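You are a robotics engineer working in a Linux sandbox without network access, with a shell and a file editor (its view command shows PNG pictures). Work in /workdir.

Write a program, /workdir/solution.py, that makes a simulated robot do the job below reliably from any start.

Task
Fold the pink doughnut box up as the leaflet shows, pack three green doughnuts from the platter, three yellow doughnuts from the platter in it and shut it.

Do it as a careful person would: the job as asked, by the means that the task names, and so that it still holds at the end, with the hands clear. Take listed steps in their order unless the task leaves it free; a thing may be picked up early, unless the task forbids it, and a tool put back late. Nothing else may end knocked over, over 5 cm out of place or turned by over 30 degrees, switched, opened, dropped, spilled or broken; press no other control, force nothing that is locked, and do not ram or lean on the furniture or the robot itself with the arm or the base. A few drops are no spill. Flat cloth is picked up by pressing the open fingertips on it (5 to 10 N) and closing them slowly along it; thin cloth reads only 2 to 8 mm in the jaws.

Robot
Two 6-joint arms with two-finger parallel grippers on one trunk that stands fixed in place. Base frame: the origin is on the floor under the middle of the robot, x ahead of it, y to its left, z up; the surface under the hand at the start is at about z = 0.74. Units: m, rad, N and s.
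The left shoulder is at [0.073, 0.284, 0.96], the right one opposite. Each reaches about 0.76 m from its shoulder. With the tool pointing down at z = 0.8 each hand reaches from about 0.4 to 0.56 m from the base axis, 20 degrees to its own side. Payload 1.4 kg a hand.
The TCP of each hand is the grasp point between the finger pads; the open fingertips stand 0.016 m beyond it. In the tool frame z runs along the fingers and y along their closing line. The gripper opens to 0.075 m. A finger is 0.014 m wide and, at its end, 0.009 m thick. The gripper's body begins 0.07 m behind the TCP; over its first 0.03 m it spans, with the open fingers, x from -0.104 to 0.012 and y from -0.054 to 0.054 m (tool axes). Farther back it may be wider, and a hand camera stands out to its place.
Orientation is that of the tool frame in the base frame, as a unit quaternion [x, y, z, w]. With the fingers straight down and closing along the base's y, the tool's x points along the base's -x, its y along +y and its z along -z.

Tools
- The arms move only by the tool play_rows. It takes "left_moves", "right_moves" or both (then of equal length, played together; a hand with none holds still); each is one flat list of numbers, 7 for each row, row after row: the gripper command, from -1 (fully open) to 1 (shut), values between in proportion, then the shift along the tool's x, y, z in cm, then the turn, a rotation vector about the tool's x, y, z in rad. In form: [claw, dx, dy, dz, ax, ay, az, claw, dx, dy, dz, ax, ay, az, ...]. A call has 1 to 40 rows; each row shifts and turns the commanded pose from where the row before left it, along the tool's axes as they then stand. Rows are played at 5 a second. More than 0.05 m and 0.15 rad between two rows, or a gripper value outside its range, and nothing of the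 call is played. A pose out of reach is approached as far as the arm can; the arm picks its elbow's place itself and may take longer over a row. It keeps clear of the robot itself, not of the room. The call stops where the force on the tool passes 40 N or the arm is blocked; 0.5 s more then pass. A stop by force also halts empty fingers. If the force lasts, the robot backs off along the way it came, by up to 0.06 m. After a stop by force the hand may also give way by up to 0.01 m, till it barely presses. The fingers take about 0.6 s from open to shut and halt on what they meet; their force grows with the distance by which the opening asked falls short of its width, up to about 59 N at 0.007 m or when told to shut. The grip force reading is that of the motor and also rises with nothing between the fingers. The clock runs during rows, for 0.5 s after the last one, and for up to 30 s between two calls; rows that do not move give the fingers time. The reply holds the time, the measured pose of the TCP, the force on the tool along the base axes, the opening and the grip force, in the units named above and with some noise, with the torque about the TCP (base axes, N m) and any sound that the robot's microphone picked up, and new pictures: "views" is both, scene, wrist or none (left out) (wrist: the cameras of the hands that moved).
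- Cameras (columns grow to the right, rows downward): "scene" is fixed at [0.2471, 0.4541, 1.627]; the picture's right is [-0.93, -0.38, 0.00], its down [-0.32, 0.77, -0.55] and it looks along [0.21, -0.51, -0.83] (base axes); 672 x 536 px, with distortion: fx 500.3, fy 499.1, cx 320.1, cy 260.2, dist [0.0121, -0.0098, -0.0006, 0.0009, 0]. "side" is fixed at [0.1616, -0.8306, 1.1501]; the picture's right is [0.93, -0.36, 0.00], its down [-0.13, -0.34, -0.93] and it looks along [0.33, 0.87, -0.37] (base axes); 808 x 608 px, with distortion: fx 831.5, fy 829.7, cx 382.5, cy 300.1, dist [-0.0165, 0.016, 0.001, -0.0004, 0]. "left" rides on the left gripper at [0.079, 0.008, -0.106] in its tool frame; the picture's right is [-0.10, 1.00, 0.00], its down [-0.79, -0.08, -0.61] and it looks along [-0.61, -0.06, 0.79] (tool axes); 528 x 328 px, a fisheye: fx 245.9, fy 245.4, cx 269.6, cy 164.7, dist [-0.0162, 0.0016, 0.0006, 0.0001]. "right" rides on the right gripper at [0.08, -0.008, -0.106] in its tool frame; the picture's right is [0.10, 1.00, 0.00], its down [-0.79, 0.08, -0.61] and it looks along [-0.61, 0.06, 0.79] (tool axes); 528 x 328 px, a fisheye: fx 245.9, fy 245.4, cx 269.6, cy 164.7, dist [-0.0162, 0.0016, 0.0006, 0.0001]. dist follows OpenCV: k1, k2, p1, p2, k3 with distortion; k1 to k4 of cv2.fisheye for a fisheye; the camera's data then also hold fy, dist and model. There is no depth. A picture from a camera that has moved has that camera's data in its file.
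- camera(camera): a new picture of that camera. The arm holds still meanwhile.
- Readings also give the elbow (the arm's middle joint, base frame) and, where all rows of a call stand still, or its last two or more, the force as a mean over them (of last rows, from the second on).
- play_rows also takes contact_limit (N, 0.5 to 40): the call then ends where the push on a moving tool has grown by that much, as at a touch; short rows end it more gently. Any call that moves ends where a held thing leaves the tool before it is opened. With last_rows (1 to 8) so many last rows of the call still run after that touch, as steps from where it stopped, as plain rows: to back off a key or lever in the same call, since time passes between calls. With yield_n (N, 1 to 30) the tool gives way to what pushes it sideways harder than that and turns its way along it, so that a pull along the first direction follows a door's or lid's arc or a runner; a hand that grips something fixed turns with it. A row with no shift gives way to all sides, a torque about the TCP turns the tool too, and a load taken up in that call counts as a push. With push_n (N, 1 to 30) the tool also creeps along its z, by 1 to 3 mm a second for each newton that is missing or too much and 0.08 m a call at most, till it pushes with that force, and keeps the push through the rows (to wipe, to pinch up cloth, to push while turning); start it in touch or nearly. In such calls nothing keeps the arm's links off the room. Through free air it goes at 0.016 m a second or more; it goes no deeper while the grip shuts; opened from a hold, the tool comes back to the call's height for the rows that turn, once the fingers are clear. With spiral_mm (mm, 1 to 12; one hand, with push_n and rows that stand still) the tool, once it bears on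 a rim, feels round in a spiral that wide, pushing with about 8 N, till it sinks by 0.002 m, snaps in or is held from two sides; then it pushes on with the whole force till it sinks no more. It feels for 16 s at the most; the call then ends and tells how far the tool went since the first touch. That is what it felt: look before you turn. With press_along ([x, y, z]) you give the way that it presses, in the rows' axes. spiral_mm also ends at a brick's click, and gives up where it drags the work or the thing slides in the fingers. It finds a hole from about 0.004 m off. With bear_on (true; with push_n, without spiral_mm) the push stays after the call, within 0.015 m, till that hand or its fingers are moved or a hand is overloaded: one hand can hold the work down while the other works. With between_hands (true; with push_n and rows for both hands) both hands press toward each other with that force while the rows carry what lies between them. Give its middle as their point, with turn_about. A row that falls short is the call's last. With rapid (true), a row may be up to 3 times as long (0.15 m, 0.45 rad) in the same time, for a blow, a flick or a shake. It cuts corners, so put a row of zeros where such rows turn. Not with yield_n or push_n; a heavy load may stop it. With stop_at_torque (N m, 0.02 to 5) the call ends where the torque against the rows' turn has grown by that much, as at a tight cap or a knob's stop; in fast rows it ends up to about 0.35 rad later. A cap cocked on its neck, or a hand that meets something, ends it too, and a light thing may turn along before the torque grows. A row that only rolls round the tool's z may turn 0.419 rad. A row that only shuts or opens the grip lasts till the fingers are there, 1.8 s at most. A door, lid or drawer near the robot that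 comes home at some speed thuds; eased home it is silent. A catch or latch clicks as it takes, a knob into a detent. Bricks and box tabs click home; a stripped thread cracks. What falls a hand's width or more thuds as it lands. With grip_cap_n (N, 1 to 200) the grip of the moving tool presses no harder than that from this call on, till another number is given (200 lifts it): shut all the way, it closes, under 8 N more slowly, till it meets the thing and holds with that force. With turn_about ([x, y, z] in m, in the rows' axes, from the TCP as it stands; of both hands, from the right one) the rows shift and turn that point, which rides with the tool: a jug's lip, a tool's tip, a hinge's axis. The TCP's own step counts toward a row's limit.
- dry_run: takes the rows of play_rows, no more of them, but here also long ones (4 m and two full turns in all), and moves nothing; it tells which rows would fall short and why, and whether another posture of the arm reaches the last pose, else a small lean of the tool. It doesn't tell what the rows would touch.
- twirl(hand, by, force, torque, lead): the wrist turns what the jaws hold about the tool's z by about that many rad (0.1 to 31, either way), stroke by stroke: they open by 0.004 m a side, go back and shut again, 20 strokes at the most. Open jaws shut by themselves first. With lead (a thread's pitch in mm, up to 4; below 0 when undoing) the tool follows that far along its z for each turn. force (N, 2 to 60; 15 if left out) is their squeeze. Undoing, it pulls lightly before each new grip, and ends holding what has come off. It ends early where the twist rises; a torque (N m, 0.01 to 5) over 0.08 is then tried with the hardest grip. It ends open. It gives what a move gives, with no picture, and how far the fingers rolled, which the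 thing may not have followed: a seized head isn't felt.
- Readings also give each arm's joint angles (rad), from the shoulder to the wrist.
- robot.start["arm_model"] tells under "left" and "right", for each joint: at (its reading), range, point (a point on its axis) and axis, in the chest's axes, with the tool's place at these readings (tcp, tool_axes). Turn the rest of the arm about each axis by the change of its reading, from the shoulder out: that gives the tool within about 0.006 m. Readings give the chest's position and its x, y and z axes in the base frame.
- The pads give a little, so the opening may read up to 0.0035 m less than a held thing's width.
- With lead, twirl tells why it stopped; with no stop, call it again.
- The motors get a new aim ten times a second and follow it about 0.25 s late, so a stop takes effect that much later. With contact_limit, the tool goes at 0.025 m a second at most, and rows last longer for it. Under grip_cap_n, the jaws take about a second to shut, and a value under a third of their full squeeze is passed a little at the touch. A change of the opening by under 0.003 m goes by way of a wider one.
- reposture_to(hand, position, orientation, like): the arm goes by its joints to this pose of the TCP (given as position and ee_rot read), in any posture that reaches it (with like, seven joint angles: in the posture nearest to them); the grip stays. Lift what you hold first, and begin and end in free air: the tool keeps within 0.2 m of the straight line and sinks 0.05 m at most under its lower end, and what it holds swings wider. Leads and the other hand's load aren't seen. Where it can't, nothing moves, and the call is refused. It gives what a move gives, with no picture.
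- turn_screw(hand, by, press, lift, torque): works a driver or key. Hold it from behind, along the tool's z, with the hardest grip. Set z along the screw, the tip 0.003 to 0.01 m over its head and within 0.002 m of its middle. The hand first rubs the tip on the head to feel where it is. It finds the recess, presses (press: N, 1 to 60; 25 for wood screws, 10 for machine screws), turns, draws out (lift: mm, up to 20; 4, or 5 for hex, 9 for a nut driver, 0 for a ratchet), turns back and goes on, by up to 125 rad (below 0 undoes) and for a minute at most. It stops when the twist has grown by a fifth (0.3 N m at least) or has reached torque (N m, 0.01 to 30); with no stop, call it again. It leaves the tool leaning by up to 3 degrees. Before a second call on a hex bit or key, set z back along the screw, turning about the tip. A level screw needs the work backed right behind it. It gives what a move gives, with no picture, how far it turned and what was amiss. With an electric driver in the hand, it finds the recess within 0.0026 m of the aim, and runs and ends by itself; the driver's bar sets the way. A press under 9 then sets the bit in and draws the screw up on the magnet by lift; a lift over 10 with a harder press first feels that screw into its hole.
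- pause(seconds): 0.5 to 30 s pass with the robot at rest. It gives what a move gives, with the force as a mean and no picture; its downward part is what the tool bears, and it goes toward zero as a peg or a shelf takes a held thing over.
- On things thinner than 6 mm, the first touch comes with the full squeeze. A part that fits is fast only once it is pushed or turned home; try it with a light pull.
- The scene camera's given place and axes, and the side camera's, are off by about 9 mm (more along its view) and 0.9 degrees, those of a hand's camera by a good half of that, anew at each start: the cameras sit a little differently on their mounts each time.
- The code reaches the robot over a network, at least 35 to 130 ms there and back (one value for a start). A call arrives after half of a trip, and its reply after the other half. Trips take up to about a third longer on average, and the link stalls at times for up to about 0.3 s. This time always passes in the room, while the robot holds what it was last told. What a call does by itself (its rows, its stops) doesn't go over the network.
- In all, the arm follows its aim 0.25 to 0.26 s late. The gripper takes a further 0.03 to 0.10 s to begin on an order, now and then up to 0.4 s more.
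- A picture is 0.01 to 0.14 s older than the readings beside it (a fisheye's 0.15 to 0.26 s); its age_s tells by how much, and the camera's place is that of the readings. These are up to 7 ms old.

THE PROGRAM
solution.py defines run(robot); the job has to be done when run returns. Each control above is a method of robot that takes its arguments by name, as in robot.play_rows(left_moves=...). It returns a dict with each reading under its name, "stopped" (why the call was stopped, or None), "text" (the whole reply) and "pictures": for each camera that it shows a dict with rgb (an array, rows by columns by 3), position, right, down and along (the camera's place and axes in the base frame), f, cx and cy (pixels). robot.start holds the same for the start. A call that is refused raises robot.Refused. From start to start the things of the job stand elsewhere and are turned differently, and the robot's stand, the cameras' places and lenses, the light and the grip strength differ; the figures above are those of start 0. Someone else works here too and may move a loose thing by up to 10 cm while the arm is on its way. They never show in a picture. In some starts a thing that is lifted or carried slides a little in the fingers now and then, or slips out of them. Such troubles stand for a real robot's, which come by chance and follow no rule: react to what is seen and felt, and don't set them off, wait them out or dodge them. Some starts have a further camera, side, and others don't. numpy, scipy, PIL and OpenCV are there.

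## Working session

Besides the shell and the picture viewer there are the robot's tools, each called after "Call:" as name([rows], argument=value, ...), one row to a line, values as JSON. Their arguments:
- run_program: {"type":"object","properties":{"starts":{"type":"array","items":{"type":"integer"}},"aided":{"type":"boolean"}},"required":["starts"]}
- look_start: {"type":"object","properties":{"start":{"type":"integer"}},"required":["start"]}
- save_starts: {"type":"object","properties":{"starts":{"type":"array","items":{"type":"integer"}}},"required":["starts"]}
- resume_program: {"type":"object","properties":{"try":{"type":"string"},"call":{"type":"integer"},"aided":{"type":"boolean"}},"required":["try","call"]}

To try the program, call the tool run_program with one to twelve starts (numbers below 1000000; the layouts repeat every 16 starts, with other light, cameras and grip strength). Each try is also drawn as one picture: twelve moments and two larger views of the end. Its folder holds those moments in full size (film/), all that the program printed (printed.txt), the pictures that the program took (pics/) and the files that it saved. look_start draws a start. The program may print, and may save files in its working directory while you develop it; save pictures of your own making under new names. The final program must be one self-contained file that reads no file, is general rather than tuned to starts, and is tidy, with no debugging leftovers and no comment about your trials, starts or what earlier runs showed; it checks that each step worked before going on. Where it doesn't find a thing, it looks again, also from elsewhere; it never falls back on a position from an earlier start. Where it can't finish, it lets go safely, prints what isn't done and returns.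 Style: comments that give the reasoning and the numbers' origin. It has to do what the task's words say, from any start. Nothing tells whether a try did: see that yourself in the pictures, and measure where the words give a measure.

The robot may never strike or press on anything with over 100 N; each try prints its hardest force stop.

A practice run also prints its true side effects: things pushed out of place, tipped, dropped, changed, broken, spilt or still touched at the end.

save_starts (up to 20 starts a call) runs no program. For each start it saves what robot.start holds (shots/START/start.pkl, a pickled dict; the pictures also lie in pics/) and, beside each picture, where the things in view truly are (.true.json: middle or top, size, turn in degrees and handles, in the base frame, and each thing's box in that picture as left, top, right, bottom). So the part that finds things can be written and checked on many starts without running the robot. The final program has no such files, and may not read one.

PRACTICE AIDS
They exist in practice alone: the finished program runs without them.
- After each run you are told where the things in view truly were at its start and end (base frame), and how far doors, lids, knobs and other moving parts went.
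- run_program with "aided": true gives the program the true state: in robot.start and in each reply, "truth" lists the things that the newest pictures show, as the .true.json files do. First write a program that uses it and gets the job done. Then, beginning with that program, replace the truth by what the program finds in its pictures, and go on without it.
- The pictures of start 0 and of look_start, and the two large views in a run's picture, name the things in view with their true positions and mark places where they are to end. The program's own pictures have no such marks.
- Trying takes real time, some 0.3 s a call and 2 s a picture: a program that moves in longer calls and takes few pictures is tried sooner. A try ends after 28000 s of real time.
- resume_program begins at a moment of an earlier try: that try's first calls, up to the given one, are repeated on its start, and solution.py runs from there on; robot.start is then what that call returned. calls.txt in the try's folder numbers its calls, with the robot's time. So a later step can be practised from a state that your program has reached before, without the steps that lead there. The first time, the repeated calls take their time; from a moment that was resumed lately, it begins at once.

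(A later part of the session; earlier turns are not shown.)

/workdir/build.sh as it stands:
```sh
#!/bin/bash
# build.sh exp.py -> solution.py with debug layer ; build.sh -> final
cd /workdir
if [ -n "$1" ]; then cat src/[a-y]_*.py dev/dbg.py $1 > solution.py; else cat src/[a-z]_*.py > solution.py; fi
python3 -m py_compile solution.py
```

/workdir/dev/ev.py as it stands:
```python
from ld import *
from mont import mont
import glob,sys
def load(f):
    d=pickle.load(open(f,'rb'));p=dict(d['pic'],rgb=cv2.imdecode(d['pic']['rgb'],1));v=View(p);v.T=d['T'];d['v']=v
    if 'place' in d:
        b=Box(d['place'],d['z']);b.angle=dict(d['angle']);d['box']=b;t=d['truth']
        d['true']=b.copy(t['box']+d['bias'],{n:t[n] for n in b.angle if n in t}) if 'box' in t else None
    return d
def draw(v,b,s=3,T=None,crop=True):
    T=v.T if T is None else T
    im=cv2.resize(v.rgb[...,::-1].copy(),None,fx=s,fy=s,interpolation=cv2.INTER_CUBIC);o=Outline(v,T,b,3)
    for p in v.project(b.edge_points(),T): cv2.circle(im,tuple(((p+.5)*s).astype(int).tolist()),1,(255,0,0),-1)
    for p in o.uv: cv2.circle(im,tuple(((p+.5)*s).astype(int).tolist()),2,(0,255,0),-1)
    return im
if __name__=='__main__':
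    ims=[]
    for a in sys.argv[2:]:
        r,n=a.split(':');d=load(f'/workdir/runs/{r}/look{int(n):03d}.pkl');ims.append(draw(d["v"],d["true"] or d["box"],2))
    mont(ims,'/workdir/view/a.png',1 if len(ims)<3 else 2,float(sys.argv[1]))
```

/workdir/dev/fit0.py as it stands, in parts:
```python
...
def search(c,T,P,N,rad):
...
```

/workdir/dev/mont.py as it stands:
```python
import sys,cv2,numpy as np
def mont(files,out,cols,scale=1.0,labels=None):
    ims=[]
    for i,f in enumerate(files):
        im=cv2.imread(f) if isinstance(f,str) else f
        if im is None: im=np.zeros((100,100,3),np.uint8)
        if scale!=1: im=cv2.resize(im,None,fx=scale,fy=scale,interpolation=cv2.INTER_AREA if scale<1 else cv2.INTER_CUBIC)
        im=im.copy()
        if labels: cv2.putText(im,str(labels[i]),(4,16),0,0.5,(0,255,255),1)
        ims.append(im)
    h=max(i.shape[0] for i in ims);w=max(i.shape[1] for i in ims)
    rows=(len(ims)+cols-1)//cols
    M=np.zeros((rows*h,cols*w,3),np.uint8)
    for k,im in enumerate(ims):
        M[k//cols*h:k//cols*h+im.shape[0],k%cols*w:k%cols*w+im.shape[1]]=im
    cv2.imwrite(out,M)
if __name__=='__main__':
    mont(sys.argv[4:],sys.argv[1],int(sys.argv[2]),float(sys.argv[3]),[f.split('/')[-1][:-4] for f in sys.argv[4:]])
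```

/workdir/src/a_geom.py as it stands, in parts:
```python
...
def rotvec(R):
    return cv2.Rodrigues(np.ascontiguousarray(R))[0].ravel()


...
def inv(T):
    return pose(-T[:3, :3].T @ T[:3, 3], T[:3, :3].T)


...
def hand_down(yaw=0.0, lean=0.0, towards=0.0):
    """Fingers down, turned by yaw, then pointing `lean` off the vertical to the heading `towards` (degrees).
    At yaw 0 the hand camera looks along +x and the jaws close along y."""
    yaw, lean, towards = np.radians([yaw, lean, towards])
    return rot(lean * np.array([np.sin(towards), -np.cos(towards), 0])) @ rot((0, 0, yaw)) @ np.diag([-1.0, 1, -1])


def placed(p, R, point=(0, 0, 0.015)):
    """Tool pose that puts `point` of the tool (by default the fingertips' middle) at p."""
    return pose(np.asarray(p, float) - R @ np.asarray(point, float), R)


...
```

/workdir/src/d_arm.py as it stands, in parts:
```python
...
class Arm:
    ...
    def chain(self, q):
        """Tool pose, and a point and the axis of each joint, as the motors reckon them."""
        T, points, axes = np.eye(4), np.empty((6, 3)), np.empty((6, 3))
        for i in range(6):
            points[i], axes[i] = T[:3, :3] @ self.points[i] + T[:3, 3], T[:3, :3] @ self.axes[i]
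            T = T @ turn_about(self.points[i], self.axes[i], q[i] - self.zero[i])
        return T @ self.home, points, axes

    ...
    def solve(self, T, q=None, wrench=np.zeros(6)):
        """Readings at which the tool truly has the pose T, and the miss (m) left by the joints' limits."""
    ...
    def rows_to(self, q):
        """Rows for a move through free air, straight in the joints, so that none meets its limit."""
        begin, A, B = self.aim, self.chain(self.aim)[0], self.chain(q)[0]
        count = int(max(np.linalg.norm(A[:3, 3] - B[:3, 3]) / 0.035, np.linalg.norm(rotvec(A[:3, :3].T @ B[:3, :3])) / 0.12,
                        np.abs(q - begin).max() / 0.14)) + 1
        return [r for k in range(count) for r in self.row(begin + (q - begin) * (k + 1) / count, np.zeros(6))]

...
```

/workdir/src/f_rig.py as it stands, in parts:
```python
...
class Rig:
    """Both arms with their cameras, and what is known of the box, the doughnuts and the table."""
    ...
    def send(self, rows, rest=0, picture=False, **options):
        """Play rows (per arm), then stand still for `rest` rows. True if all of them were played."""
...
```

Call:
run_program(starts=[100,102,103,106,107,108], aided=true)

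```text
start 100: the program ran to its end; ended at 442 s after 111 calls; force stops 0; side effects: none; picture: runs/083_start100/film.png
truly, at the start (base frame, m): pink doughnut box middle [0.452, 0.09, 0.741], turned 17.0 degrees; green doughnut middle [0.57, -0.253, 0.755], turned -11.0 degrees; pink doughnut box inside top [0.451, 0.092, 0.743], turned 17.0 degrees; green doughnut middle [0.429, -0.187, 0.755], turned 65.0 degrees; green doughnut middle [0.466, -0.291, 0.755], turned -82.0 degrees; yellow doughnut middle [0.499, -0.22, 0.755], turned -153.0 degrees; yellow doughnut middle [0.396, -0.258, 0.755], turned 136.0 degrees; yellow doughnut middle [0.537, -0.324, 0.755], turned 60.0 degrees; pink doughnut box left side middle [0.324, 0.052, 0.741], turned to 0.0 degrees (shut 90.0, open 0.0); pink doughnut box left front ear middle [0.355, -0.051, 0.741], turned to -0.0 degrees (shut 90.0, open 0.0); pink doughnut box left back ear middle [0.294, 0.153, 0.741], turned to 0.0 degrees (shut 90.0, open 0.0); pink doughnut box front wall middle [0.482, -0.012, 0.741], turned to -0.0 degrees (shut 90.0, open 0.0); pink doughnut box wall top middle [0.49, -0.038, 0.741], turned to -0.0 degrees (shut 90.0, open 0.0); pink doughnut box back wall middle [0.421, 0.192, 0.741], turned to -0.0 degrees (shut 90.0, open 0.0); pink doughnut box inner wall middle [0.498, -0.065, 0.741], turned to -0.0 degrees (shut 90.0, open 0.0); pink doughnut box left lid wing middle [0.273, 0.256, 0.741], turned to 0.0 degrees (shut 90.0, open 0.0)
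truly, at the end (base frame, m): pink doughnut box middle [0.38, 0.183, 0.741], turned -2.0 degrees; green doughnut middle [0.57, -0.253, 0.755], turned -11.0 degrees; pink doughnut box inside top [0.38, 0.185, 0.743], turned -2.0 degrees; green doughnut middle [0.429, -0.187, 0.755], turned 65.0 degrees; green doughnut middle [0.466, -0.291, 0.755], turned -82.0 degrees; yellow doughnut middle [0.499, -0.22, 0.755], turned -153.0 degrees; yellow doughnut middle [0.396, -0.258, 0.755], turned 136.0 degrees; yellow doughnut middle [0.537, -0.324, 0.755], turned 60.0 degrees; pink doughnut box left lid wing middle [0.262, 0.397, 0.742], turned to 0.2 degrees (shut 90.0, open 0.0); pink doughnut box lid flap middle [0.388, 0.487, 0.742], turned to 0.0 degrees (shut 90.0, open 0.0); pink doughnut box lid middle [0.386, 0.391, 0.742], turned to -0.1 degrees (shut 90.0, open 0.0); pink doughnut box left back ear middle [0.266, 0.291, 0.766], turned to -15.6 degrees (shut 90.0, open 0.0); platter middle [0.483, -0.255, 0.746], turned -115.0 degrees; pink doughnut box back wall middle [0.383, 0.29, 0.742], turned to 0.1 degrees (shut 90.0, open 0.0); purple t-shirt middle [0.425, -0.573, 0.77]; washing basket middle [0.42, -0.565, 0.762], turned -90.0 degrees
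truly, parts that move: pink doughnut box left side turns from 90 (shut) to 0 (open) degrees: 0 at the start, 0 to 149.4 on the way, 89.8 at the end; pink doughnut box left front ear turns from 90 (shut) to 0 (open) degrees: -0 at the start, -33.4 to 143.5 on the way, 89.6 at the end; pink doughnut box left back ear turns from 90 (shut) to 0 (open) degrees: 0 at the start, -33.9 to 0 on the way, -15.6 at the end; pink doughnut box front wall turns from 90 (shut) to 0 (open) degrees: -0 at the start, -0 to 90.8 on the way, 89.5 at the end; pink doughnut box wall top turns from 90 (shut) to 0 (open) degrees: -0 at the start, -0 to 98.4 on the way, 80.2 at the end; pink doughnut box back wall turns from 90 (shut) to 0 (open) degrees: -0 at the start, -1.5 to 0.3 on the way, 0.1 at the end; pink doughnut box inner wall turns from 90 (shut) to 0 (open) degrees: -0 at the start, -0 to 108.7 on the way, 98.9 at the end; pink doughnut box left lid wing turns from 90 (shut) to 0 (open) degrees: 0 at the start, 0 to 0.2 on the way, 0.2 at the end
ALL DONE

start 102: the program ran to its end; ended at 606 s after 153 calls; force stops 1, the hardest at 41 N; side effects: none; picture: runs/083_start102/film.png
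truly, at the start (base frame, m): pink doughnut box middle [0.411, 0.333, 0.741], turned 7.0 degrees; green doughnut middle [0.388, -0.13, 0.755], turned -53.0 degrees; pink doughnut box inside top [0.41, 0.335, 0.743], turned 7.0 degrees; green doughnut middle [0.305, -0.057, 0.755], turned 94.0 degrees; green doughnut middle [0.46, -0.046, 0.755], turned 18.0 degrees; yellow doughnut middle [0.383, -0.052, 0.755], turned -124.0 degrees; yellow doughnut middle [0.31, -0.135, 0.755], turned 165.0 degrees; yellow doughnut middle [0.466, -0.124, 0.755], turned 89.0 degrees; pink doughnut box left front ear middle [0.291, 0.21, 0.741], turned to -0.0 degrees (shut 90.0, open 0.0); platter middle [0.385, -0.091, 0.746], turned -86.0 degrees; pink doughnut box front wall middle [0.424, 0.227, 0.741], turned to -0.0 degrees (shut 90.0, open 0.0); pink doughnut box wall top middle [0.427, 0.2, 0.741], turned to -0.0 degrees (shut 90.0, open 0.0); pink doughnut box inner wall middle [0.431, 0.173, 0.741], turned to -0.0 degrees (shut 90.0, open 0.0); pink doughnut box left side middle [0.278, 0.316, 0.741], turned to 0.0 degrees (shut 90.0, open 0.0); pink doughnut box right front ear middle [0.556, 0.243, 0.741], turned to -0.0 degrees (shut 90.0, open 0.0); pink doughnut box left back ear middle [0.265, 0.421, 0.741], turned to 0.0 degrees (shut 90.0, open 0.0)
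truly, at the end (base frame, m): pink doughnut box middle [0.39, 0.186, 0.741], turned -1.0 degrees; green doughnut middle [0.388, -0.13, 0.755], turned -53.0 degrees; pink doughnut box inside top [0.39, 0.188, 0.743], turned -1.0 degrees; green doughnut middle [0.305, -0.057, 0.755], turned 94.0 degrees; green doughnut middle [0.46, -0.046, 0.755], turned 18.0 degrees; yellow doughnut middle [0.383, -0.052, 0.755], turned -124.0 degrees; yellow doughnut middle [0.31, -0.135, 0.755], turned 165.0 degrees; yellow doughnut middle [0.466, -0.124, 0.755], turned 89.0 degrees; purple t-shirt middle [0.375, -0.473, 0.77]; pink doughnut box left lid wing middle [0.269, 0.398, 0.742], turned to 0.3 degrees (shut 90.0, open 0.0); washing basket middle [0.37, -0.465, 0.762], turned -90.0 degrees; pink doughnut box lid flap middle [0.394, 0.49, 0.742], turned to 0.1 degrees (shut 90.0, open 0.0); pink doughnut box lid middle [0.392, 0.394, 0.741], turned to -0.0 degrees (shut 90.0, open 0.0); pink doughnut box left back ear middle [0.276, 0.293, 0.766], turned to -12.5 degrees (shut 90.0, open 0.0); pink doughnut box back wall middle [0.391, 0.293, 0.741], turned to -0.0 degrees (shut 90.0, open 0.0); pink doughnut box right lid wing middle [0.516, 0.395, 0.742], turned to 0.2 degrees (shut 90.0, open 0.0)
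truly, parts that move: pink doughnut box left front ear turns from 90 (shut) to 0 (open) degrees: -0 at the start, -27.4 to 142.3 on the way, 89.6 at the end; pink doughnut box front wall turns from 90 (shut) to 0 (open) degrees: -0 at the start, -0 to 91.1 on the way, 89.5 at the end; pink doughnut box wall top turns from 90 (shut) to 0 (open) degrees: -0 at the start, -0 to 97.6 on the way, 80.7 at the end; pink doughnut box inner wall turns from 90 (shut) to 0 (open) degrees: -0 at the start, -0 to 102 on the way, 98.4 at the end; pink doughnut box left side turns from 90 (shut) to 0 (open) degrees: 0 at the start, 0 to 147.4 on the way, 88.8 at the end; pink doughnut box right front ear turns from 90 (shut) to 0 (open) degrees: -0 at the start, -43 to 134.1 on the way, 89.6 at the end; pink doughnut box left back ear turns from 90 (shut) to 0 (open) degrees: 0 at the start, -27.8 to 0.2 on the way, -12.5 at the end; pink doughnut box back wall turns from 90 (shut) to 0 (open) degrees: -0 at the start, -1.5 to 0.9 on the way, -0 at the end
ALL DONE

start 103: the program ran to its end; ended at 509 s after 137 calls; force stops 1, the hardest at 40 N; side effects: none; picture: runs/083_start103/film.png
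truly, at the start (base frame, m): pink doughnut box middle [0.395, 0.204, 0.741], turned 2.0 degrees; green doughnut middle [0.479, -0.09, 0.755], turned 1.0 degrees; pink doughnut box inside top [0.395, 0.206, 0.743], turned 2.0 degrees; green doughnut middle [0.385, -0.148, 0.755], turned -70.0 degrees; green doughnut middle [0.327, -0.054, 0.755], turned 77.0 degrees; yellow doughnut middle [0.309, -0.13, 0.755], turned 148.0 degrees; yellow doughnut middle [0.461, -0.166, 0.755], turned 72.0 degrees; yellow doughnut middle [0.403, -0.072, 0.755], turned -141.0 degrees; platter middle [0.394, -0.11, 0.746], turned -103.0 degrees; pink doughnut box left side middle [0.262, 0.2, 0.741], turned to 0.0 degrees (shut 90.0, open 0.0); pink doughnut box left front ear middle [0.265, 0.093, 0.741], turned to -0.0 degrees (shut 90.0, open 0.0); pink doughnut box front wall middle [0.398, 0.098, 0.741], turned to -0.0 degrees (shut 90.0, open 0.0); pink doughnut box wall top middle [0.399, 0.07, 0.741], turned to -0.0 degrees (shut 90.0, open 0.0); pink doughnut box left back ear middle [0.259, 0.306, 0.741], turned to 0.0 degrees (shut 90.0, open 0.0); pink doughnut box inner wall middle [0.4, 0.042, 0.741], turned to -0.0 degrees (shut 90.0, open 0.0); pink doughnut box back wall middle [0.393, 0.31, 0.741], turned to -0.0 degrees (shut 90.0, open 0.0)
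truly, at the end (base frame, m): pink doughnut box middle [0.37, 0.164, 0.741], turned -5.0 degrees; green doughnut middle [0.479, -0.09, 0.755], turned 1.0 degrees; pink doughnut box inside top [0.371, 0.166, 0.743], turned -5.0 degrees; green doughnut middle [0.385, -0.148, 0.755], turned -70.0 degrees; green doughnut middle [0.327, -0.054, 0.755], turned 77.0 degrees; yellow doughnut middle [0.309, -0.13, 0.755], turned 148.0 degrees; yellow doughnut middle [0.461, -0.166, 0.755], turned 72.0 degrees; yellow doughnut middle [0.403, -0.072, 0.755], turned -141.0 degrees; purple t-shirt middle [0.375, -0.473, 0.77]; pink doughnut box left lid wing middle [0.264, 0.384, 0.742], turned to 0.3 degrees (shut 90.0, open 0.0); pink doughnut box lid flap middle [0.394, 0.467, 0.742], turned to 0.0 degrees (shut 90.0, open 0.0); washing basket middle [0.37, -0.465, 0.762], turned -90.0 degrees; pink doughnut box lid middle [0.387, 0.371, 0.742], turned to -0.0 degrees (shut 90.0, open 0.0); pink doughnut box left back ear middle [0.263, 0.278, 0.766], turned to -14.4 degrees (shut 90.0, open 0.0); pink doughnut box back wall middle [0.379, 0.27, 0.742], turned to 0.0 degrees (shut 90.0, open 0.0); pink doughnut box right lid wing middle [0.51, 0.364, 0.742], turned to 0.2 degrees (shut 90.0, open 0.0)
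truly, parts that move: pink doughnut box left side turns from 90 (shut) to 0 (open) degrees: 0 at the start, 0 to 148.8 on the way, 89.6 at the end; pink doughnut box left front ear turns from 90 (shut) to 0 (open) degrees: -0 at the start, -30.9 to 143.5 on the way, 89.6 at the end; pink doughnut box front wall turns from 90 (shut) to 0 (open) degrees: -0 at the start, -0 to 90.7 on the way, 89.5 at the end; pink doughnut box wall top turns from 90 (shut) to 0 (open) degrees: -0 at the start, -0 to 97.7 on the way, 79.8 at the end; pink doughnut box left back ear turns from 90 (shut) to 0 (open) degrees: 0 at the start, -31.4 to 0.1 on the way, -14.4 at the end; pink doughnut box inner wall turns from 90 (shut) to 0 (open) degrees: -0 at the start, -0 to 107.2 on the way, 99.2 at the end; pink doughnut box back wall turns from 90 (shut) to 0 (open) degrees: -0 at the start, -1.4 to 0.1 on the way, 0 at the end; pink doughnut box left lid wing turns from 90 (shut) to 0 (open) degrees: 0 at the start, 0 to 0.3 on the way, 0.3 at the end
ALL DONE

start 106: the program ran to its end; ended at 404 s after 109 calls; force stops 0; side effects: none; picture: runs/083_start106/film.png
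truly, at the start (base frame, m): pink doughnut box middle [0.44, 0.125, 0.741], turned 3.0 degrees; green doughnut middle [0.447, -0.273, 0.755], turned -73.0 degrees; pink doughnut box inside top [0.44, 0.127, 0.743], turned 3.0 degrees; green doughnut middle [0.393, -0.176, 0.755], turned 74.0 degrees; green doughnut middle [0.543, -0.218, 0.755], turned -2.0 degrees; yellow doughnut middle [0.372, -0.252, 0.755], turned 145.0 degrees; yellow doughnut middle [0.468, -0.197, 0.755], turned -144.0 degrees; yellow doughnut middle [0.522, -0.294, 0.755], turned 69.0 degrees; pink doughnut box left front ear middle [0.313, 0.01, 0.741], turned to -0.0 degrees (shut 90.0, open 0.0); pink doughnut box left side middle [0.307, 0.118, 0.741], turned to 0.0 degrees (shut 90.0, open 0.0); pink doughnut box front wall middle [0.447, 0.019, 0.741], turned to -0.0 degrees (shut 90.0, open 0.0); pink doughnut box left back ear middle [0.301, 0.223, 0.741], turned to 0.0 degrees (shut 90.0, open 0.0); pink doughnut box wall top middle [0.448, -0.009, 0.741], turned to -0.0 degrees (shut 90.0, open 0.0); pink doughnut box inner wall middle [0.45, -0.036, 0.741], turned to -0.0 degrees (shut 90.0, open 0.0); platter middle [0.458, -0.235, 0.746], turned -106.0 degrees; pink doughnut box back wall middle [0.434, 0.231, 0.741], turned to -0.0 degrees (shut 90.0, open 0.0)
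truly, at the end (base frame, m): pink doughnut box middle [0.381, 0.188, 0.741], turned -2.0 degrees; green doughnut middle [0.447, -0.273, 0.755], turned -73.0 degrees; pink doughnut box inside top [0.381, 0.189, 0.743], turned -2.0 degrees; green doughnut middle [0.393, -0.176, 0.755], turned 74.0 degrees; green doughnut middle [0.543, -0.218, 0.755], turned -2.0 degrees; yellow doughnut middle [0.372, -0.252, 0.755], turned 145.0 degrees; yellow doughnut middle [0.468, -0.197, 0.755], turned -144.0 degrees; yellow doughnut middle [0.522, -0.294, 0.755], turned 69.0 degrees; pink doughnut box left lid wing middle [0.264, 0.401, 0.742], turned to 0.3 degrees (shut 90.0, open 0.0); pink doughnut box lid flap middle [0.389, 0.491, 0.742], turned to 0.0 degrees (shut 90.0, open 0.0); pink doughnut box lid middle [0.387, 0.395, 0.742], turned to -0.0 degrees (shut 90.0, open 0.0); pink doughnut box left back ear middle [0.267, 0.296, 0.766], turned to -15.3 degrees (shut 90.0, open 0.0); platter middle [0.458, -0.235, 0.746], turned -106.0 degrees; pink doughnut box back wall middle [0.384, 0.294, 0.742], turned to 0.0 degrees (shut 90.0, open 0.0); purple t-shirt middle [0.425, -0.573, 0.77]; washing basket middle [0.42, -0.565, 0.762], turned -90.0 degrees
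truly, parts that move: pink doughnut box left front ear turns from 90 (shut) to 0 (open) degrees: -0 at the start, -33 to 141.8 on the way, 89.6 at the end; pink doughnut box left side turns from 90 (shut) to 0 (open) degrees: 0 at the start, 0 to 149.3 on the way, 89.1 at the end; pink doughnut box front wall turns from 90 (shut) to 0 (open) degrees: -0 at the start, -0 to 91 on the way, 89.5 at the end; pink doughnut box left back ear turns from 90 (shut) to 0 (open) degrees: 0 at the start, -33.5 to 0.1 on the way, -15.3 at the end; pink doughnut box wall top turns from 90 (shut) to 0 (open) degrees: -0 at the start, -0 to 97.8 on the way, 81.2 at the end; pink doughnut box inner wall turns from 90 (shut) to 0 (open) degrees: -0 at the start, -0 to 110.5 on the way, 97.8 at the end; pink doughnut box back wall turns from 90 (shut) to 0 (open) degrees: -0 at the start, -0.3 to 0.5 on the way, 0 at the end; pink doughnut box left lid wing turns from 90 (shut) to 0 (open) degrees: 0 at the start, 0 to 0.3 on the way, 0.3 at the end
ALL DONE

start 107: the program ran to its end; ended at 250 s after 69 calls; force stops 0; side effects: none; picture: runs/083_start107/film.png
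truly, at the start (base frame, m): pink doughnut box middle [0.334, 0.189, 0.741], turned 0.0 degrees; green doughnut middle [0.349, -0.064, 0.755], turned 123.0 degrees; pink doughnut box inside top [0.334, 0.191, 0.743], turned 0.0 degrees; green doughnut middle [0.426, -0.143, 0.755], turned -90.0 degrees; green doughnut middle [0.27, -0.142, 0.755], turned -166.0 degrees; yellow doughnut middle [0.271, -0.064, 0.755], turned -95.0 degrees; yellow doughnut middle [0.348, -0.142, 0.755], turned 52.0 degrees; yellow doughnut middle [0.427, -0.065, 0.755], turned -19.0 degrees; platter middle [0.348, -0.103, 0.746], turned 90.0 degrees; pink doughnut box inner wall middle [0.334, 0.027, 0.741], turned to -0.0 degrees (shut 90.0, open 0.0); pink doughnut box left front ear middle [0.2, 0.082, 0.741], turned to -0.0 degrees (shut 90.0, open 0.0); pink doughnut box front wall middle [0.334, 0.083, 0.741], turned to -0.0 degrees (shut 90.0, open 0.0); pink doughnut box wall top middle [0.334, 0.055, 0.741], turned to -0.0 degrees (shut 90.0, open 0.0); pink doughnut box left side middle [0.201, 0.189, 0.741], turned to 0.0 degrees (shut 90.0, open 0.0); pink doughnut box right front ear middle [0.467, 0.081, 0.741], turned to -0.0 degrees (shut 90.0, open 0.0); pink doughnut box left back ear middle [0.201, 0.295, 0.741], turned to 0.0 degrees (shut 90.0, open 0.0)
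truly, at the end (base frame, m): pink doughnut box middle [0.404, 0.187, 0.742], turned 1.0 degrees; green doughnut middle [0.349, -0.064, 0.755], turned 123.0 degrees; pink doughnut box inside top [0.404, 0.189, 0.743], turned 1.0 degrees; green doughnut middle [0.426, -0.143, 0.755], turned -90.0 degrees; green doughnut middle [0.27, -0.142, 0.755], turned -166.0 degrees; yellow doughnut middle [0.271, -0.064, 0.755], turned -95.0 degrees; yellow doughnut middle [0.348, -0.142, 0.755], turned 52.0 degrees; yellow doughnut middle [0.427, -0.065, 0.755], turned -19.0 degrees; pink doughnut box front wall middle [0.405, 0.081, 0.742], turned to 0.0 degrees (shut 90.0, open 0.0); pink doughnut box back wall middle [0.403, 0.293, 0.742], turned to -0.0 degrees (shut 90.0, open 0.0); pink doughnut box left side middle [0.271, 0.186, 0.749], turned to 16.6 degrees (shut 90.0, open 0.0); pink doughnut box wall top middle [0.405, 0.053, 0.742], turned to 0.0 degrees (shut 90.0, open 0.0); pink doughnut box right side middle [0.538, 0.188, 0.742], turned to 0.4 degrees (shut 90.0, open 0.0); pink doughnut box inner wall middle [0.406, 0.026, 0.742], turned to 0.0 degrees (shut 90.0, open 0.0); pink doughnut box left front ear middle [0.273, 0.078, 0.749], turned to -0.0 degrees (shut 90.0, open 0.0); pink doughnut box left back ear middle [0.271, 0.292, 0.749], turned to 0.3 degrees (shut 90.0, open 0.0)
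truly, parts that move: pink doughnut box inner wall turns from 90 (shut) to 0 (open) degrees: -0 at the start, -0 to -0 on the way, 0 at the end; pink doughnut box left front ear turns from 90 (shut) to 0 (open) degrees: -0 at the start, -0 to -0 on the way, -0 at the end; pink doughnut box front wall turns from 90 (shut) to 0 (open) degrees: -0 at the start, -0 to 0.1 on the way, 0 at the end; pink doughnut box wall top turns from 90 (shut) to 0 (open) degrees: -0 at the start, -0 to -0 on the way, 0 at the end; pink doughnut box left side turns from 90 (shut) to 0 (open) degrees: 0 at the start, 0 to 39.7 on the way, 16.6 at the end; pink doughnut box right front ear turns from 90 (shut) to 0 (open) degrees: -0 at the start, -0 to -0 on the way, -0 at the end; pink doughnut box left back ear turns from 90 (shut) to 0 (open) degrees: 0 at the start, 0 to 0.3 on the way, 0.3 at the end; pink doughnut box back wall turns from 90 (shut) to 0 (open) degrees: -0 at the start, -0 to 0.1 on the way, -0 at the end
FAILED 1 Failed('the near side does not stand')

start 108: the program ran to its end; ended at 454 s after 122 calls; force stops 1, the hardest at 40 N; side effects: none; picture: runs/083_start108/film.png
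truly, at the start (base frame, m): pink doughnut box middle [0.399, 0.234, 0.741], turned -7.0 degrees; green doughnut middle [0.421, -0.053, 0.755], turned 114.0 degrees; pink doughnut box inside top [0.399, 0.236, 0.743], turned -7.0 degrees; green doughnut middle [0.448, -0.207, 0.755], turned -170.0 degrees; green doughnut middle [0.511, -0.116, 0.755], turned 43.0 degrees; yellow doughnut middle [0.525, -0.193, 0.755], turned -99.0 degrees; yellow doughnut middle [0.435, -0.13, 0.755], turned -28.0 degrees; yellow doughnut middle [0.498, -0.04, 0.755], turned -175.0 degrees; pink doughnut box left front ear middle [0.254, 0.143, 0.741], turned to -0.0 degrees (shut 90.0, open 0.0); pink doughnut box wall top middle [0.383, 0.101, 0.741], turned to -0.0 degrees (shut 90.0, open 0.0); pink doughnut box front wall middle [0.386, 0.129, 0.741], turned to -0.0 degrees (shut 90.0, open 0.0); pink doughnut box inner wall middle [0.38, 0.074, 0.741], turned to -0.0 degrees (shut 90.0, open 0.0); pink doughnut box left side middle [0.266, 0.25, 0.741], turned to 0.0 degrees (shut 90.0, open 0.0); purple t-shirt middle [0.375, -0.473, 0.77]; washing basket middle [0.37, -0.465, 0.762], turned -90.0 degrees; pink doughnut box right front ear middle [0.519, 0.112, 0.741], turned to -0.0 degrees (shut 90.0, open 0.0)
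truly, at the end (base frame, m): pink doughnut box middle [0.369, 0.179, 0.741], turned -3.0 degrees; green doughnut middle [0.421, -0.053, 0.755], turned 114.0 degrees; pink doughnut box inside top [0.37, 0.18, 0.743], turned -3.0 degrees; green doughnut middle [0.448, -0.207, 0.755], turned -170.0 degrees; green doughnut middle [0.511, -0.116, 0.755], turned 43.0 degrees; yellow doughnut middle [0.525, -0.193, 0.755], turned -99.0 degrees; yellow doughnut middle [0.435, -0.13, 0.755], turned -28.0 degrees; yellow doughnut middle [0.498, -0.04, 0.755], turned -175.0 degrees; pink doughnut box left lid wing middle [0.259, 0.396, 0.742], turned to 0.4 degrees (shut 90.0, open 0.0); purple t-shirt middle [0.375, -0.473, 0.77]; washing basket middle [0.37, -0.465, 0.762], turned -90.0 degrees; pink doughnut box lid flap middle [0.387, 0.482, 0.742], turned to 0.0 degrees (shut 90.0, open 0.0); pink doughnut box lid middle [0.382, 0.385, 0.742], turned to -0.0 degrees (shut 90.0, open 0.0); pink doughnut box left back ear middle [0.26, 0.29, 0.766], turned to -12.5 degrees (shut 90.0, open 0.0); pink doughnut box back wall middle [0.376, 0.285, 0.742], turned to 0.0 degrees (shut 90.0, open 0.0); pink doughnut box right lid wing middle [0.505, 0.381, 0.742], turned to 0.2 degrees (shut 90.0, open 0.0)
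truly, parts that move: pink doughnut box left front ear turns from 90 (shut) to 0 (open) degrees: -0 at the start, -27.9 to 144 on the way, 89.6 at the end; pink doughnut box wall top turns from 90 (shut) to 0 (open) degrees: -0 at the start, -0 to 97.6 on the way, 81 at the end; pink doughnut box front wall turns from 90 (shut) to 0 (open) degrees: -0 at the start, -0 to 91.1 on the way, 89.5 at the end; pink doughnut box inner wall turns from 90 (shut) to 0 (open) degrees: -0 at the start, -0 to 109.8 on the way, 98 at the end; pink doughnut box left side turns from 90 (shut) to 0 (open) degrees: 0 at the start, 0 to 148.2 on the way, 88.9 at the end; pink doughnut box right front ear turns from 90 (shut) to 0 (open) degrees: -0 at the start, -40.8 to 137.1 on the way, 89.6 at the end; pink doughnut box left back ear turns from 90 (shut) to 0 (open) degrees: 0 at the start, -28.3 to 0.1 on the way, -12.5 at the end; pink doughnut box back wall turns from 90 (shut) to 0 (open) degrees: -0 at the start, -1.6 to 0.2 on the way, 0 at the end
ALL DONE
```

```bash
cd /workdir; for s in 100 102 103 106 108; do echo == $s; sed -n '/DONE 3/,$p' runs/083_start$s/log.txt | grep -v "^    look" | sed 's/stopped in row \([0-9]*\) (right hand): the held thing left.*/slip \1/; s/ box\[[^]]*\]//; s/ e\[[^]]*\]//' | cut -c1-130 ; done; echo == 107; head -16 runs/083_start107/log.txt | cut -c1-220
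```

```text
== 100
DONE 3 lift_front call 83 t366 cpu82
  83 carry  at[367,194,2] fs=89 fw=22
  TXT 96 slip 8
  TXT 99 slip 4
  TXT 103 heard: click, click
    104 latch r[1,-78,9] F[0,0,0] w9.5 ask9.4 sq4 89.6/80.3/99.9
  TXT 105 slip 1
  102 latch  at[365,195,-1]
  87 roll  at[369,188,-5]
DONE 4 roll_front call 110 t436 cpu92
== 102
DONE 3 lift_front call 123 t526 cpu114
  123 carry  at[369,191,-1] fs=83 fs=89 ffe=81
  TXT 137 slip 8
  TXT 138 slip 1
  TXT 140 slip 4
  TXT 141 slip 1
    145 latch r[-1,-79,10] F[0,0,2] w9.3 ask9.4 sq6 89.6/80.0/100.4
  TXT 146 heard: click, click
    147 latch r[-1,-79,9] F[0,0,2] w9.4 ask9.0 sq4 89.6/80.8/99.6
  143 latch  at[366,194,2]
  127 roll  at[365,186,5] iw=98
DONE 4 roll_front call 152 t600 cpu124
== 103
DONE 3 lift_front call 98 t418 cpu83
  98 carry  at[369,192,-2] fs=85 fs=89 fw=23
  TXT 112 slip 8
  TXT 115 slip 4
    120 latch r[0,-77,7] F[0,0,1] w9.7 ask9.4 sq2 89.8/73.0/106.8
    122 latch r[0,-77,6] F[0,0,0] w9.7 ask9.0 sq3 89.8/75.5/104.5
  TXT 123 slip 4
    125 latch r[0,-78,7] F[0,0,-2] w9.7 ask8.6 sq5 89.6/78.1/101.8
    127 latch r[-1,-79,6] F[0,0,-2] w8.8 ask8.2 sq32 89.6/79.3/101.1
    129 latch r[-1,-79,6] F[0,0,-2] w9.4 ask7.8 sq9 89.6/79.7/100.6
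  TXT 130 heard: click, click
    131 latch r[-1,-79,6] F[0,0,-2] w9.2 ask7.4 sq14 89.6/80.2/100.2
  118 latch  at[364,193,-2]
  102 roll  at[364,182,-8]
DONE 4 roll_front call 136 t502 cpu94
== 106
DONE 3 lift_front call 70 t313 cpu71
  70 carry  at[369,193,-5] fs=84 fs=89 fw=23
    87 latch r[-1,-79,7] F[-1,0,-1] w10.1 ask9.4 sq6 90.0/69.3/109.3
    89 latch r[0,-79,9] F[0,0,0] w10.0 ask9.0 sq8 89.9/69.4/109.1
    91 latch r[0,-79,10] F[0,0,0] w9.3 ask8.6 sq7 90.0/70.4/109.6
    93 latch r[1,-79,9] F[0,0,0] w8.8 ask8.2 sq20 90.0/70.3/109.7
    95 latch r[1,-80,7] F[0,0,-1] w9.2 ask7.8 sq9 90.0/70.4/109.7
    97 latch r[0,-79,7] F[0,0,-1] w8.7 ask7.4 sq18 90.0/69.6/110.5
  TXT 98 slip 7
  TXT 99 slip 2
    101 latch r[1,-78,26] F[0,0,1] w10.0 ask9.0 sq7 89.9/69.4/109.0
  TXT 102 heard: click, click
    103 latch r[1,-79,7] F[0,0,20] w9.8 ask9.0 sq6 89.9/81.8/98.6
  85 latch  at[365,194,-6]
  74 roll  at[371,187,-17]
DONE 4 roll_front call 108 t398 cpu81
== 108
DONE 3 lift_front call 79 t350 cpu73
  79 carry  at[368,189,-7] fs=84 fs=88 fw=21
  TXT 93 slip 8
    99 latch r[2,-79,6] F[0,0,-1] w9.1 ask9.4 sq8 90.0/70.3/109.8
  TXT 100 slip 7
    102 latch r[-1,-77,11] F[0,0,0] w9.2 ask9.0 sq6 90.0/70.4/109.7
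  TXT 103 slip 5
    105 latch r[0,-77,11] F[0,0,3] w9.2 ask8.6 sq6 89.9/72.1/108.0
    107 latch r[0,-79,6] F[0,0,1] w8.6 ask8.2 sq36 89.8/74.7/105.5
    109 latch r[0,-79,6] F[0,0,1] w9.2 ask7.8 sq10 89.8/75.8/104.5
    111 latch r[-1,-78,6] F[0,0,1] w8.7 ask7.4 sq33 89.7/76.7/103.6
  TXT 112 slip 6
    114 latch r[1,-78,28] F[0,0,1] w9.8 ask9.0 sq2 89.6/77.9/101.0
  TXT 115 heard: click, click
    116 latch r[1,-80,10] F[0,0,21] w9.4 ask9.0 sq5 90.1/81.6/98.8
  97 latch  at[364,193,-8]
  83 roll  at[370,183,-19]
DONE 4 roll_front call 121 t447 cpu85
== 107
  room 0.146/0.19 0.512/0.57 misfits [0.6 0.8 0.7 0.7 1.  0.8 0.7 0.6 0.6 0.6 0.4] z0.7411
    nuts 15 5 in true
    nuts 16 6 in true
DONE 0 prepare call 17 t82 cpu27
  17 slide  at[356,191,17]
  20 slide  at[382,191,21]
  23 slide  at[385,191,22]
  26 slide  at[388,190,29]
  29 slide  at[389,190,28]
  32 slide  at[392,189,30]
  35 slide  at[392,190,30]
  38 slide  at[392,190,30]
  41 slide  at[393,189,28]
  44 slide  at[393,190,29]
  47 slide  at[393,189,27]
  50 slide  at[393,190,31]
```

```bash
cd /workdir && tail -8 runs/083_start107/log.txt | cut -c1-200; cat dev/r1.py; ls runs/083_start107/film
```

```text
  47 slide  at[393,189,27]
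  50 slide  at[393,190,31]
  53 slide  at[392,189,25]
  56 slide  at[392,190,29]
  59 slide  at[393,189,29]
    look 69 0.71 ns11/17 dns=4
  62 pinch ns>11 at[389,190,32] ns=17
FAILED 1 folding the sides up Failed('the near side does not stand') 
from ev import *
class O: pass
def rviews(r):
    d=pickle.load(open(f'/workdir/runs/{r}/room.pkl','rb'));vs=[]
    for w in d['views']:
        T=w['T'];v=View(dict(rgb=cv2.imdecode(w['rgb'],1),position=T[:3,3],right=T[:3,0],down=T[:3,1],along=T[:3,2],f=w['focal'][0],fy=w['focal'][1],cx=w['centre'][0],cy=w['centre'][1],dist=w['dist'],model='fisheye'));v.width=w['width'];v.arm=O();v.arm.mount=w['mount'];vs.append(v)
    return vs,Box(d['place'],d['z'])
if __name__=='__main__':
  ims=[]
  for r in sys.argv[1:]:
    vs,b=rviews(r);R=Room.__new__(Room);G['_room'](R,vs,b);c=0.0015
    xs,ys=np.arange(0.85,0.1,-c),np.arange(0.7,-0.2,-c);g=np.stack([*np.meshgrid(xs,ys,indexing='ij'),np.full((len(xs),len(ys)),b.z)],-1);L=[]
    for v in vs:
        uv=v.project(g).astype(np.float32);im=cv2.remap(v.rgb,uv[...,0],uv[...,1],1).astype(float)
        ok=(uv[...,1]>1)&(uv[...,1]<260)&(np.linalg.norm(uv-v.centre,axis=-1)<240)&((uv[...,1]<125)|(abs(uv[...,0]-v.centre[0])>150));im[~ok]=np.nan;L.append(im)
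    im=np.nan_to_num(np.nanmedian(L,0)).astype(np.uint8)[...,::-1].copy();n=int(r.split('start')[1])%16
    for x,col in((R.front,(0,0,255)),(R.back,(0,0,255)),(FRONT[n],(0,255,0)),(BACK[n],(0,255,0))): cv2.line(im,(0,int((0.85-x)/c)),(600,int((0.85-x)/c)),col,1)
    ims.append(im)
  mont(ims,'/workdir/view/a.png',3,1,sys.argv[1:])
00_0s.png
01_27s.png
02_46s.png
03_63s.png
04_77s.png
05_102s.png
06_115s.png
07_141s.png
08_160s.png
09_191s.png
10_216s.png
11_250s.png
```

```bash
cd /workdir/dev && python3 r1.py 083_start107 2>/dev/null; cd .. && python3 - <<'EOF'
import sys,cv2
sys.path.insert(0,'dev')
from mont import mont
R='runs/083_start107/film/'
mont([cv2.imread('view/a.png'),cv2.resize(cv2.imread(R+'07_141s.png')[20:320,140:500],None,fx=1.65,fy=1.65)],'view/b.png',2)
EOF
```

```text
(no output)
```

View /workdir/view/b.png

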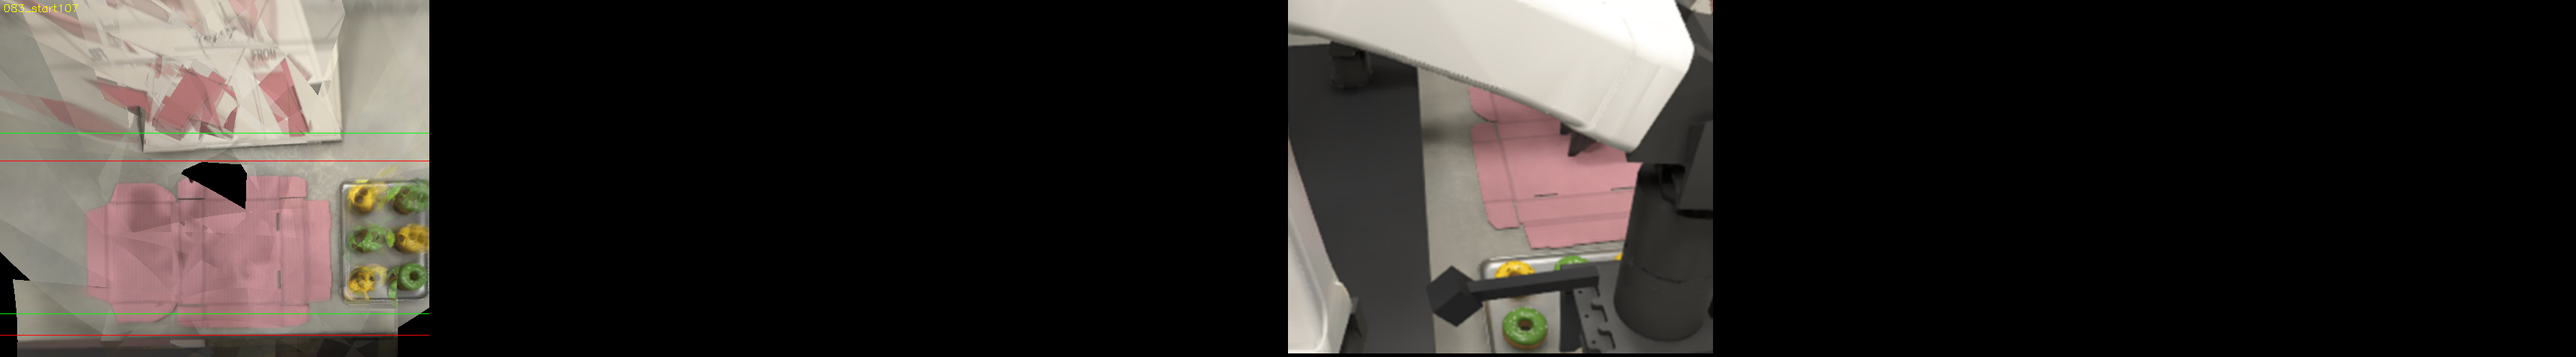

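```bash
cd /workdir && cat > exp/y.py <<'EOF'
def run(robot):
    g=Rig(robot);a=g.left
    g.send({a:a.rows_to(a.solve(placed((0.3,0.25,0.85),hand_down(0)))[0])})
    why=set()
    for yaw in (90,-90):
      for name,lean,towards in(('up',0,0),('p+',9,90),('p-',9,-90),('in',8,180),('out',8,0)):
        o=[]
        for y in (0.08,0.14,0.2,0.26,0.32,0.38,0.44):
            A=a.chain(a.command)[0];rows=[];xs=np.arange(0.3,0.17,-0.005)
            for x in xs:
                B=placed((x,y,0.744),hand_down(yaw,lean,towards));c=inv(A)@B;rows+=[-1,*(100*c[:3,3]),*rotvec(c[:3,:3])];A=B
            t=robot.dry_run(left_moves=[float(v) for v in rows])['text']
            m=re.search(r'rows? (\d+)',t);o.append(int(1000*xs[int(m.group(1))-1]) if m else 0)
            w=re.search(r'row \d+: ([^;]*)',t)
            if w and w.group(1) not in why: why.add(w.group(1));print(t[:300])
        print(yaw,name,o)
EOF
./build.sh exp/y.py
```

```text
(no output)
```

Call:
run_program(starts=[107], aided=true)

```text
start 107: the program ran to its end; ended at 11 s after 71 calls; force stops 0; side effects: none; picture: runs/084_start107/film.png
truly, at the start (base frame, m): pink doughnut box middle [0.334, 0.189, 0.741], turned 0.0 degrees; green doughnut middle [0.349, -0.064, 0.755], turned 123.0 degrees; pink doughnut box inside top [0.334, 0.191, 0.743], turned 0.0 degrees; green doughnut middle [0.426, -0.143, 0.755], turned -90.0 degrees; green doughnut middle [0.27, -0.142, 0.755], turned -166.0 degrees; yellow doughnut middle [0.271, -0.064, 0.755], turned -95.0 degrees; yellow doughnut middle [0.348, -0.142, 0.755], turned 52.0 degrees; yellow doughnut middle [0.427, -0.065, 0.755], turned -19.0 degrees; platter middle [0.348, -0.103, 0.746], turned 90.0 degrees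; pink doughnut box inner wall middle [0.334, 0.027, 0.741], turned to -0.0 degrees (shut 90.0, open 0.0); pink doughnut box left front ear middle [0.2, 0.082, 0.741], turned to -0.0 degrees (shut 90.0, open 0.0); pink doughnut box front wall middle [0.334, 0.083, 0.741], turned to -0.0 degrees (shut 90.0, open 0.0); pink doughnut box wall top middle [0.334, 0.055, 0.741], turned to -0.0 degrees (shut 90.0, open 0.0); pink doughnut box left side middle [0.201, 0.189, 0.741], turned to 0.0 degrees (shut 90.0, open 0.0); pink doughnut box right front ear middle [0.467, 0.081, 0.741], turned to -0.0 degrees (shut 90.0, open 0.0); pink doughnut box left back ear middle [0.201, 0.295, 0.741], turned to 0.0 degrees (shut 90.0, open 0.0)
truly, at the end (base frame, m): pink doughnut box middle [0.334, 0.189, 0.741], turned 0.0 degrees; green doughnut middle [0.349, -0.064, 0.755], turned 123.0 degrees; pink doughnut box inside top [0.334, 0.191, 0.743], turned 0.0 degrees; green doughnut middle [0.426, -0.143, 0.755], turned -90.0 degrees; green doughnut middle [0.27, -0.142, 0.755], turned -166.0 degrees; yellow doughnut middle [0.271, -0.064, 0.755], turned -95.0 degrees; yellow doughnut middle [0.348, -0.142, 0.755], turned 52.0 degrees; yellow doughnut middle [0.427, -0.065, 0.755], turned -19.0 degrees; pink doughnut box back wall middle [0.334, 0.295, 0.741], turned to -0.0 degrees (shut 90.0, open 0.0); pink doughnut box left back ear middle [0.201, 0.295, 0.741], turned to 0.0 degrees (shut 90.0, open 0.0); pink doughnut box left side middle [0.201, 0.189, 0.741], turned to 0.0 degrees (shut 90.0, open 0.0); pink doughnut box lid middle [0.335, 0.396, 0.741], turned to 0.0 degrees (shut 90.0, open 0.0); pink doughnut box right back ear middle [0.468, 0.294, 0.741], turned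 to 0.0 degrees (shut 90.0, open 0.0); pink doughnut box left lid wing middle [0.211, 0.4, 0.741], turned to 0.0 degrees (shut 90.0, open 0.0); pink doughnut box front wall middle [0.334, 0.083, 0.741], turned to -0.0 degrees (shut 90.0, open 0.0); platter middle [0.348, -0.103, 0.746], turned 90.0 degrees
truly, parts that move: pink doughnut box inner wall turns from 90 (shut) to 0 (open) degrees: -0 at the start, -0 to -0 on the way, -0 at the end; pink doughnut box left front ear turns from 90 (shut) to 0 (open) degrees: -0 at the start, -0 to -0 on the way, -0 at the end; pink doughnut box front wall turns from 90 (shut) to 0 (open) degrees: -0 at the start, -0 to -0 on the way, -0 at the end; pink doughnut box wall top turns from 90 (shut) to 0 (open) degrees: -0 at the start, -0 to -0 on the way, -0 at the end; pink doughnut box left side turns from 90 (shut) to 0 (open) degrees: 0 at the start, 0 to 0 on the way, 0 at the end; pink doughnut box right front ear turns from 90 (shut) to 0 (open) degrees: -0 at the start, -0 to -0 on the way, -0 at the end; pink doughnut box left back ear turns from 90 (shut) to 0 (open) degrees: 0 at the start, 0 to 0 on the way, 0 at the end; pink doughnut box back wall turns from 90 (shut) to 0 (open) degrees: -0 at the start, -0 to -0 on the way, -0 at the end
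left hand would fall short: row 1, 2, 3, 4, 5, 6, 7, 8, 9, 10, 11, 12, 13, 14, 15, 16, 17, 18, 19, 20, 21, 22, 23, 24, 25, 26 (row 1: joint 6 at its end (1 is at the shoulder); short by 0.015 m and 0.105 rad; no clear posture reaches the last pose from here)
left hand would fall short: row 17, 18, 19, 20, 21, 22, 23, 24, 25, 26 (row 17: the arm would meet the robot's body; short by 0.008 m and 0.0 rad; no clear posture reaches the last pose from here)
90 up [300, 264, 219, 219, 219, 219, 219]
90 p+ [300, 300, 219, 219, 219, 219, 219]
90 p- [300, 219, 219, 219, 219, 219, 0]
90 in [300, 239, 214, 214, 214, 214, 214]
90 out [300, 290, 234, 234, 234, 234, 234]
-90 up [219, 219, 219, 219, 219, 219, 229]
left hand would fall short: row 3, 4, 5, 6, 7, 8, 9, 10, 11, 12, 13, 14, 15, 16, 17, 18, 19, 20, 21, 22, 23, 24, 25, 26 (row 3: the arm would meet the other arm; short by 0.003 m and 0.0 rad; no clear posture reaches the last pose from here)
-90 p+ [290, 219, 219, 219, 219, 219, 219]
-90 p- [219, 219, 219, 219, 219, 219, 285]
-90 in [214, 214, 214, 214, 214, 214, 214]
-90 out [234, 234, 234, 234, 234, 234, 254]
```

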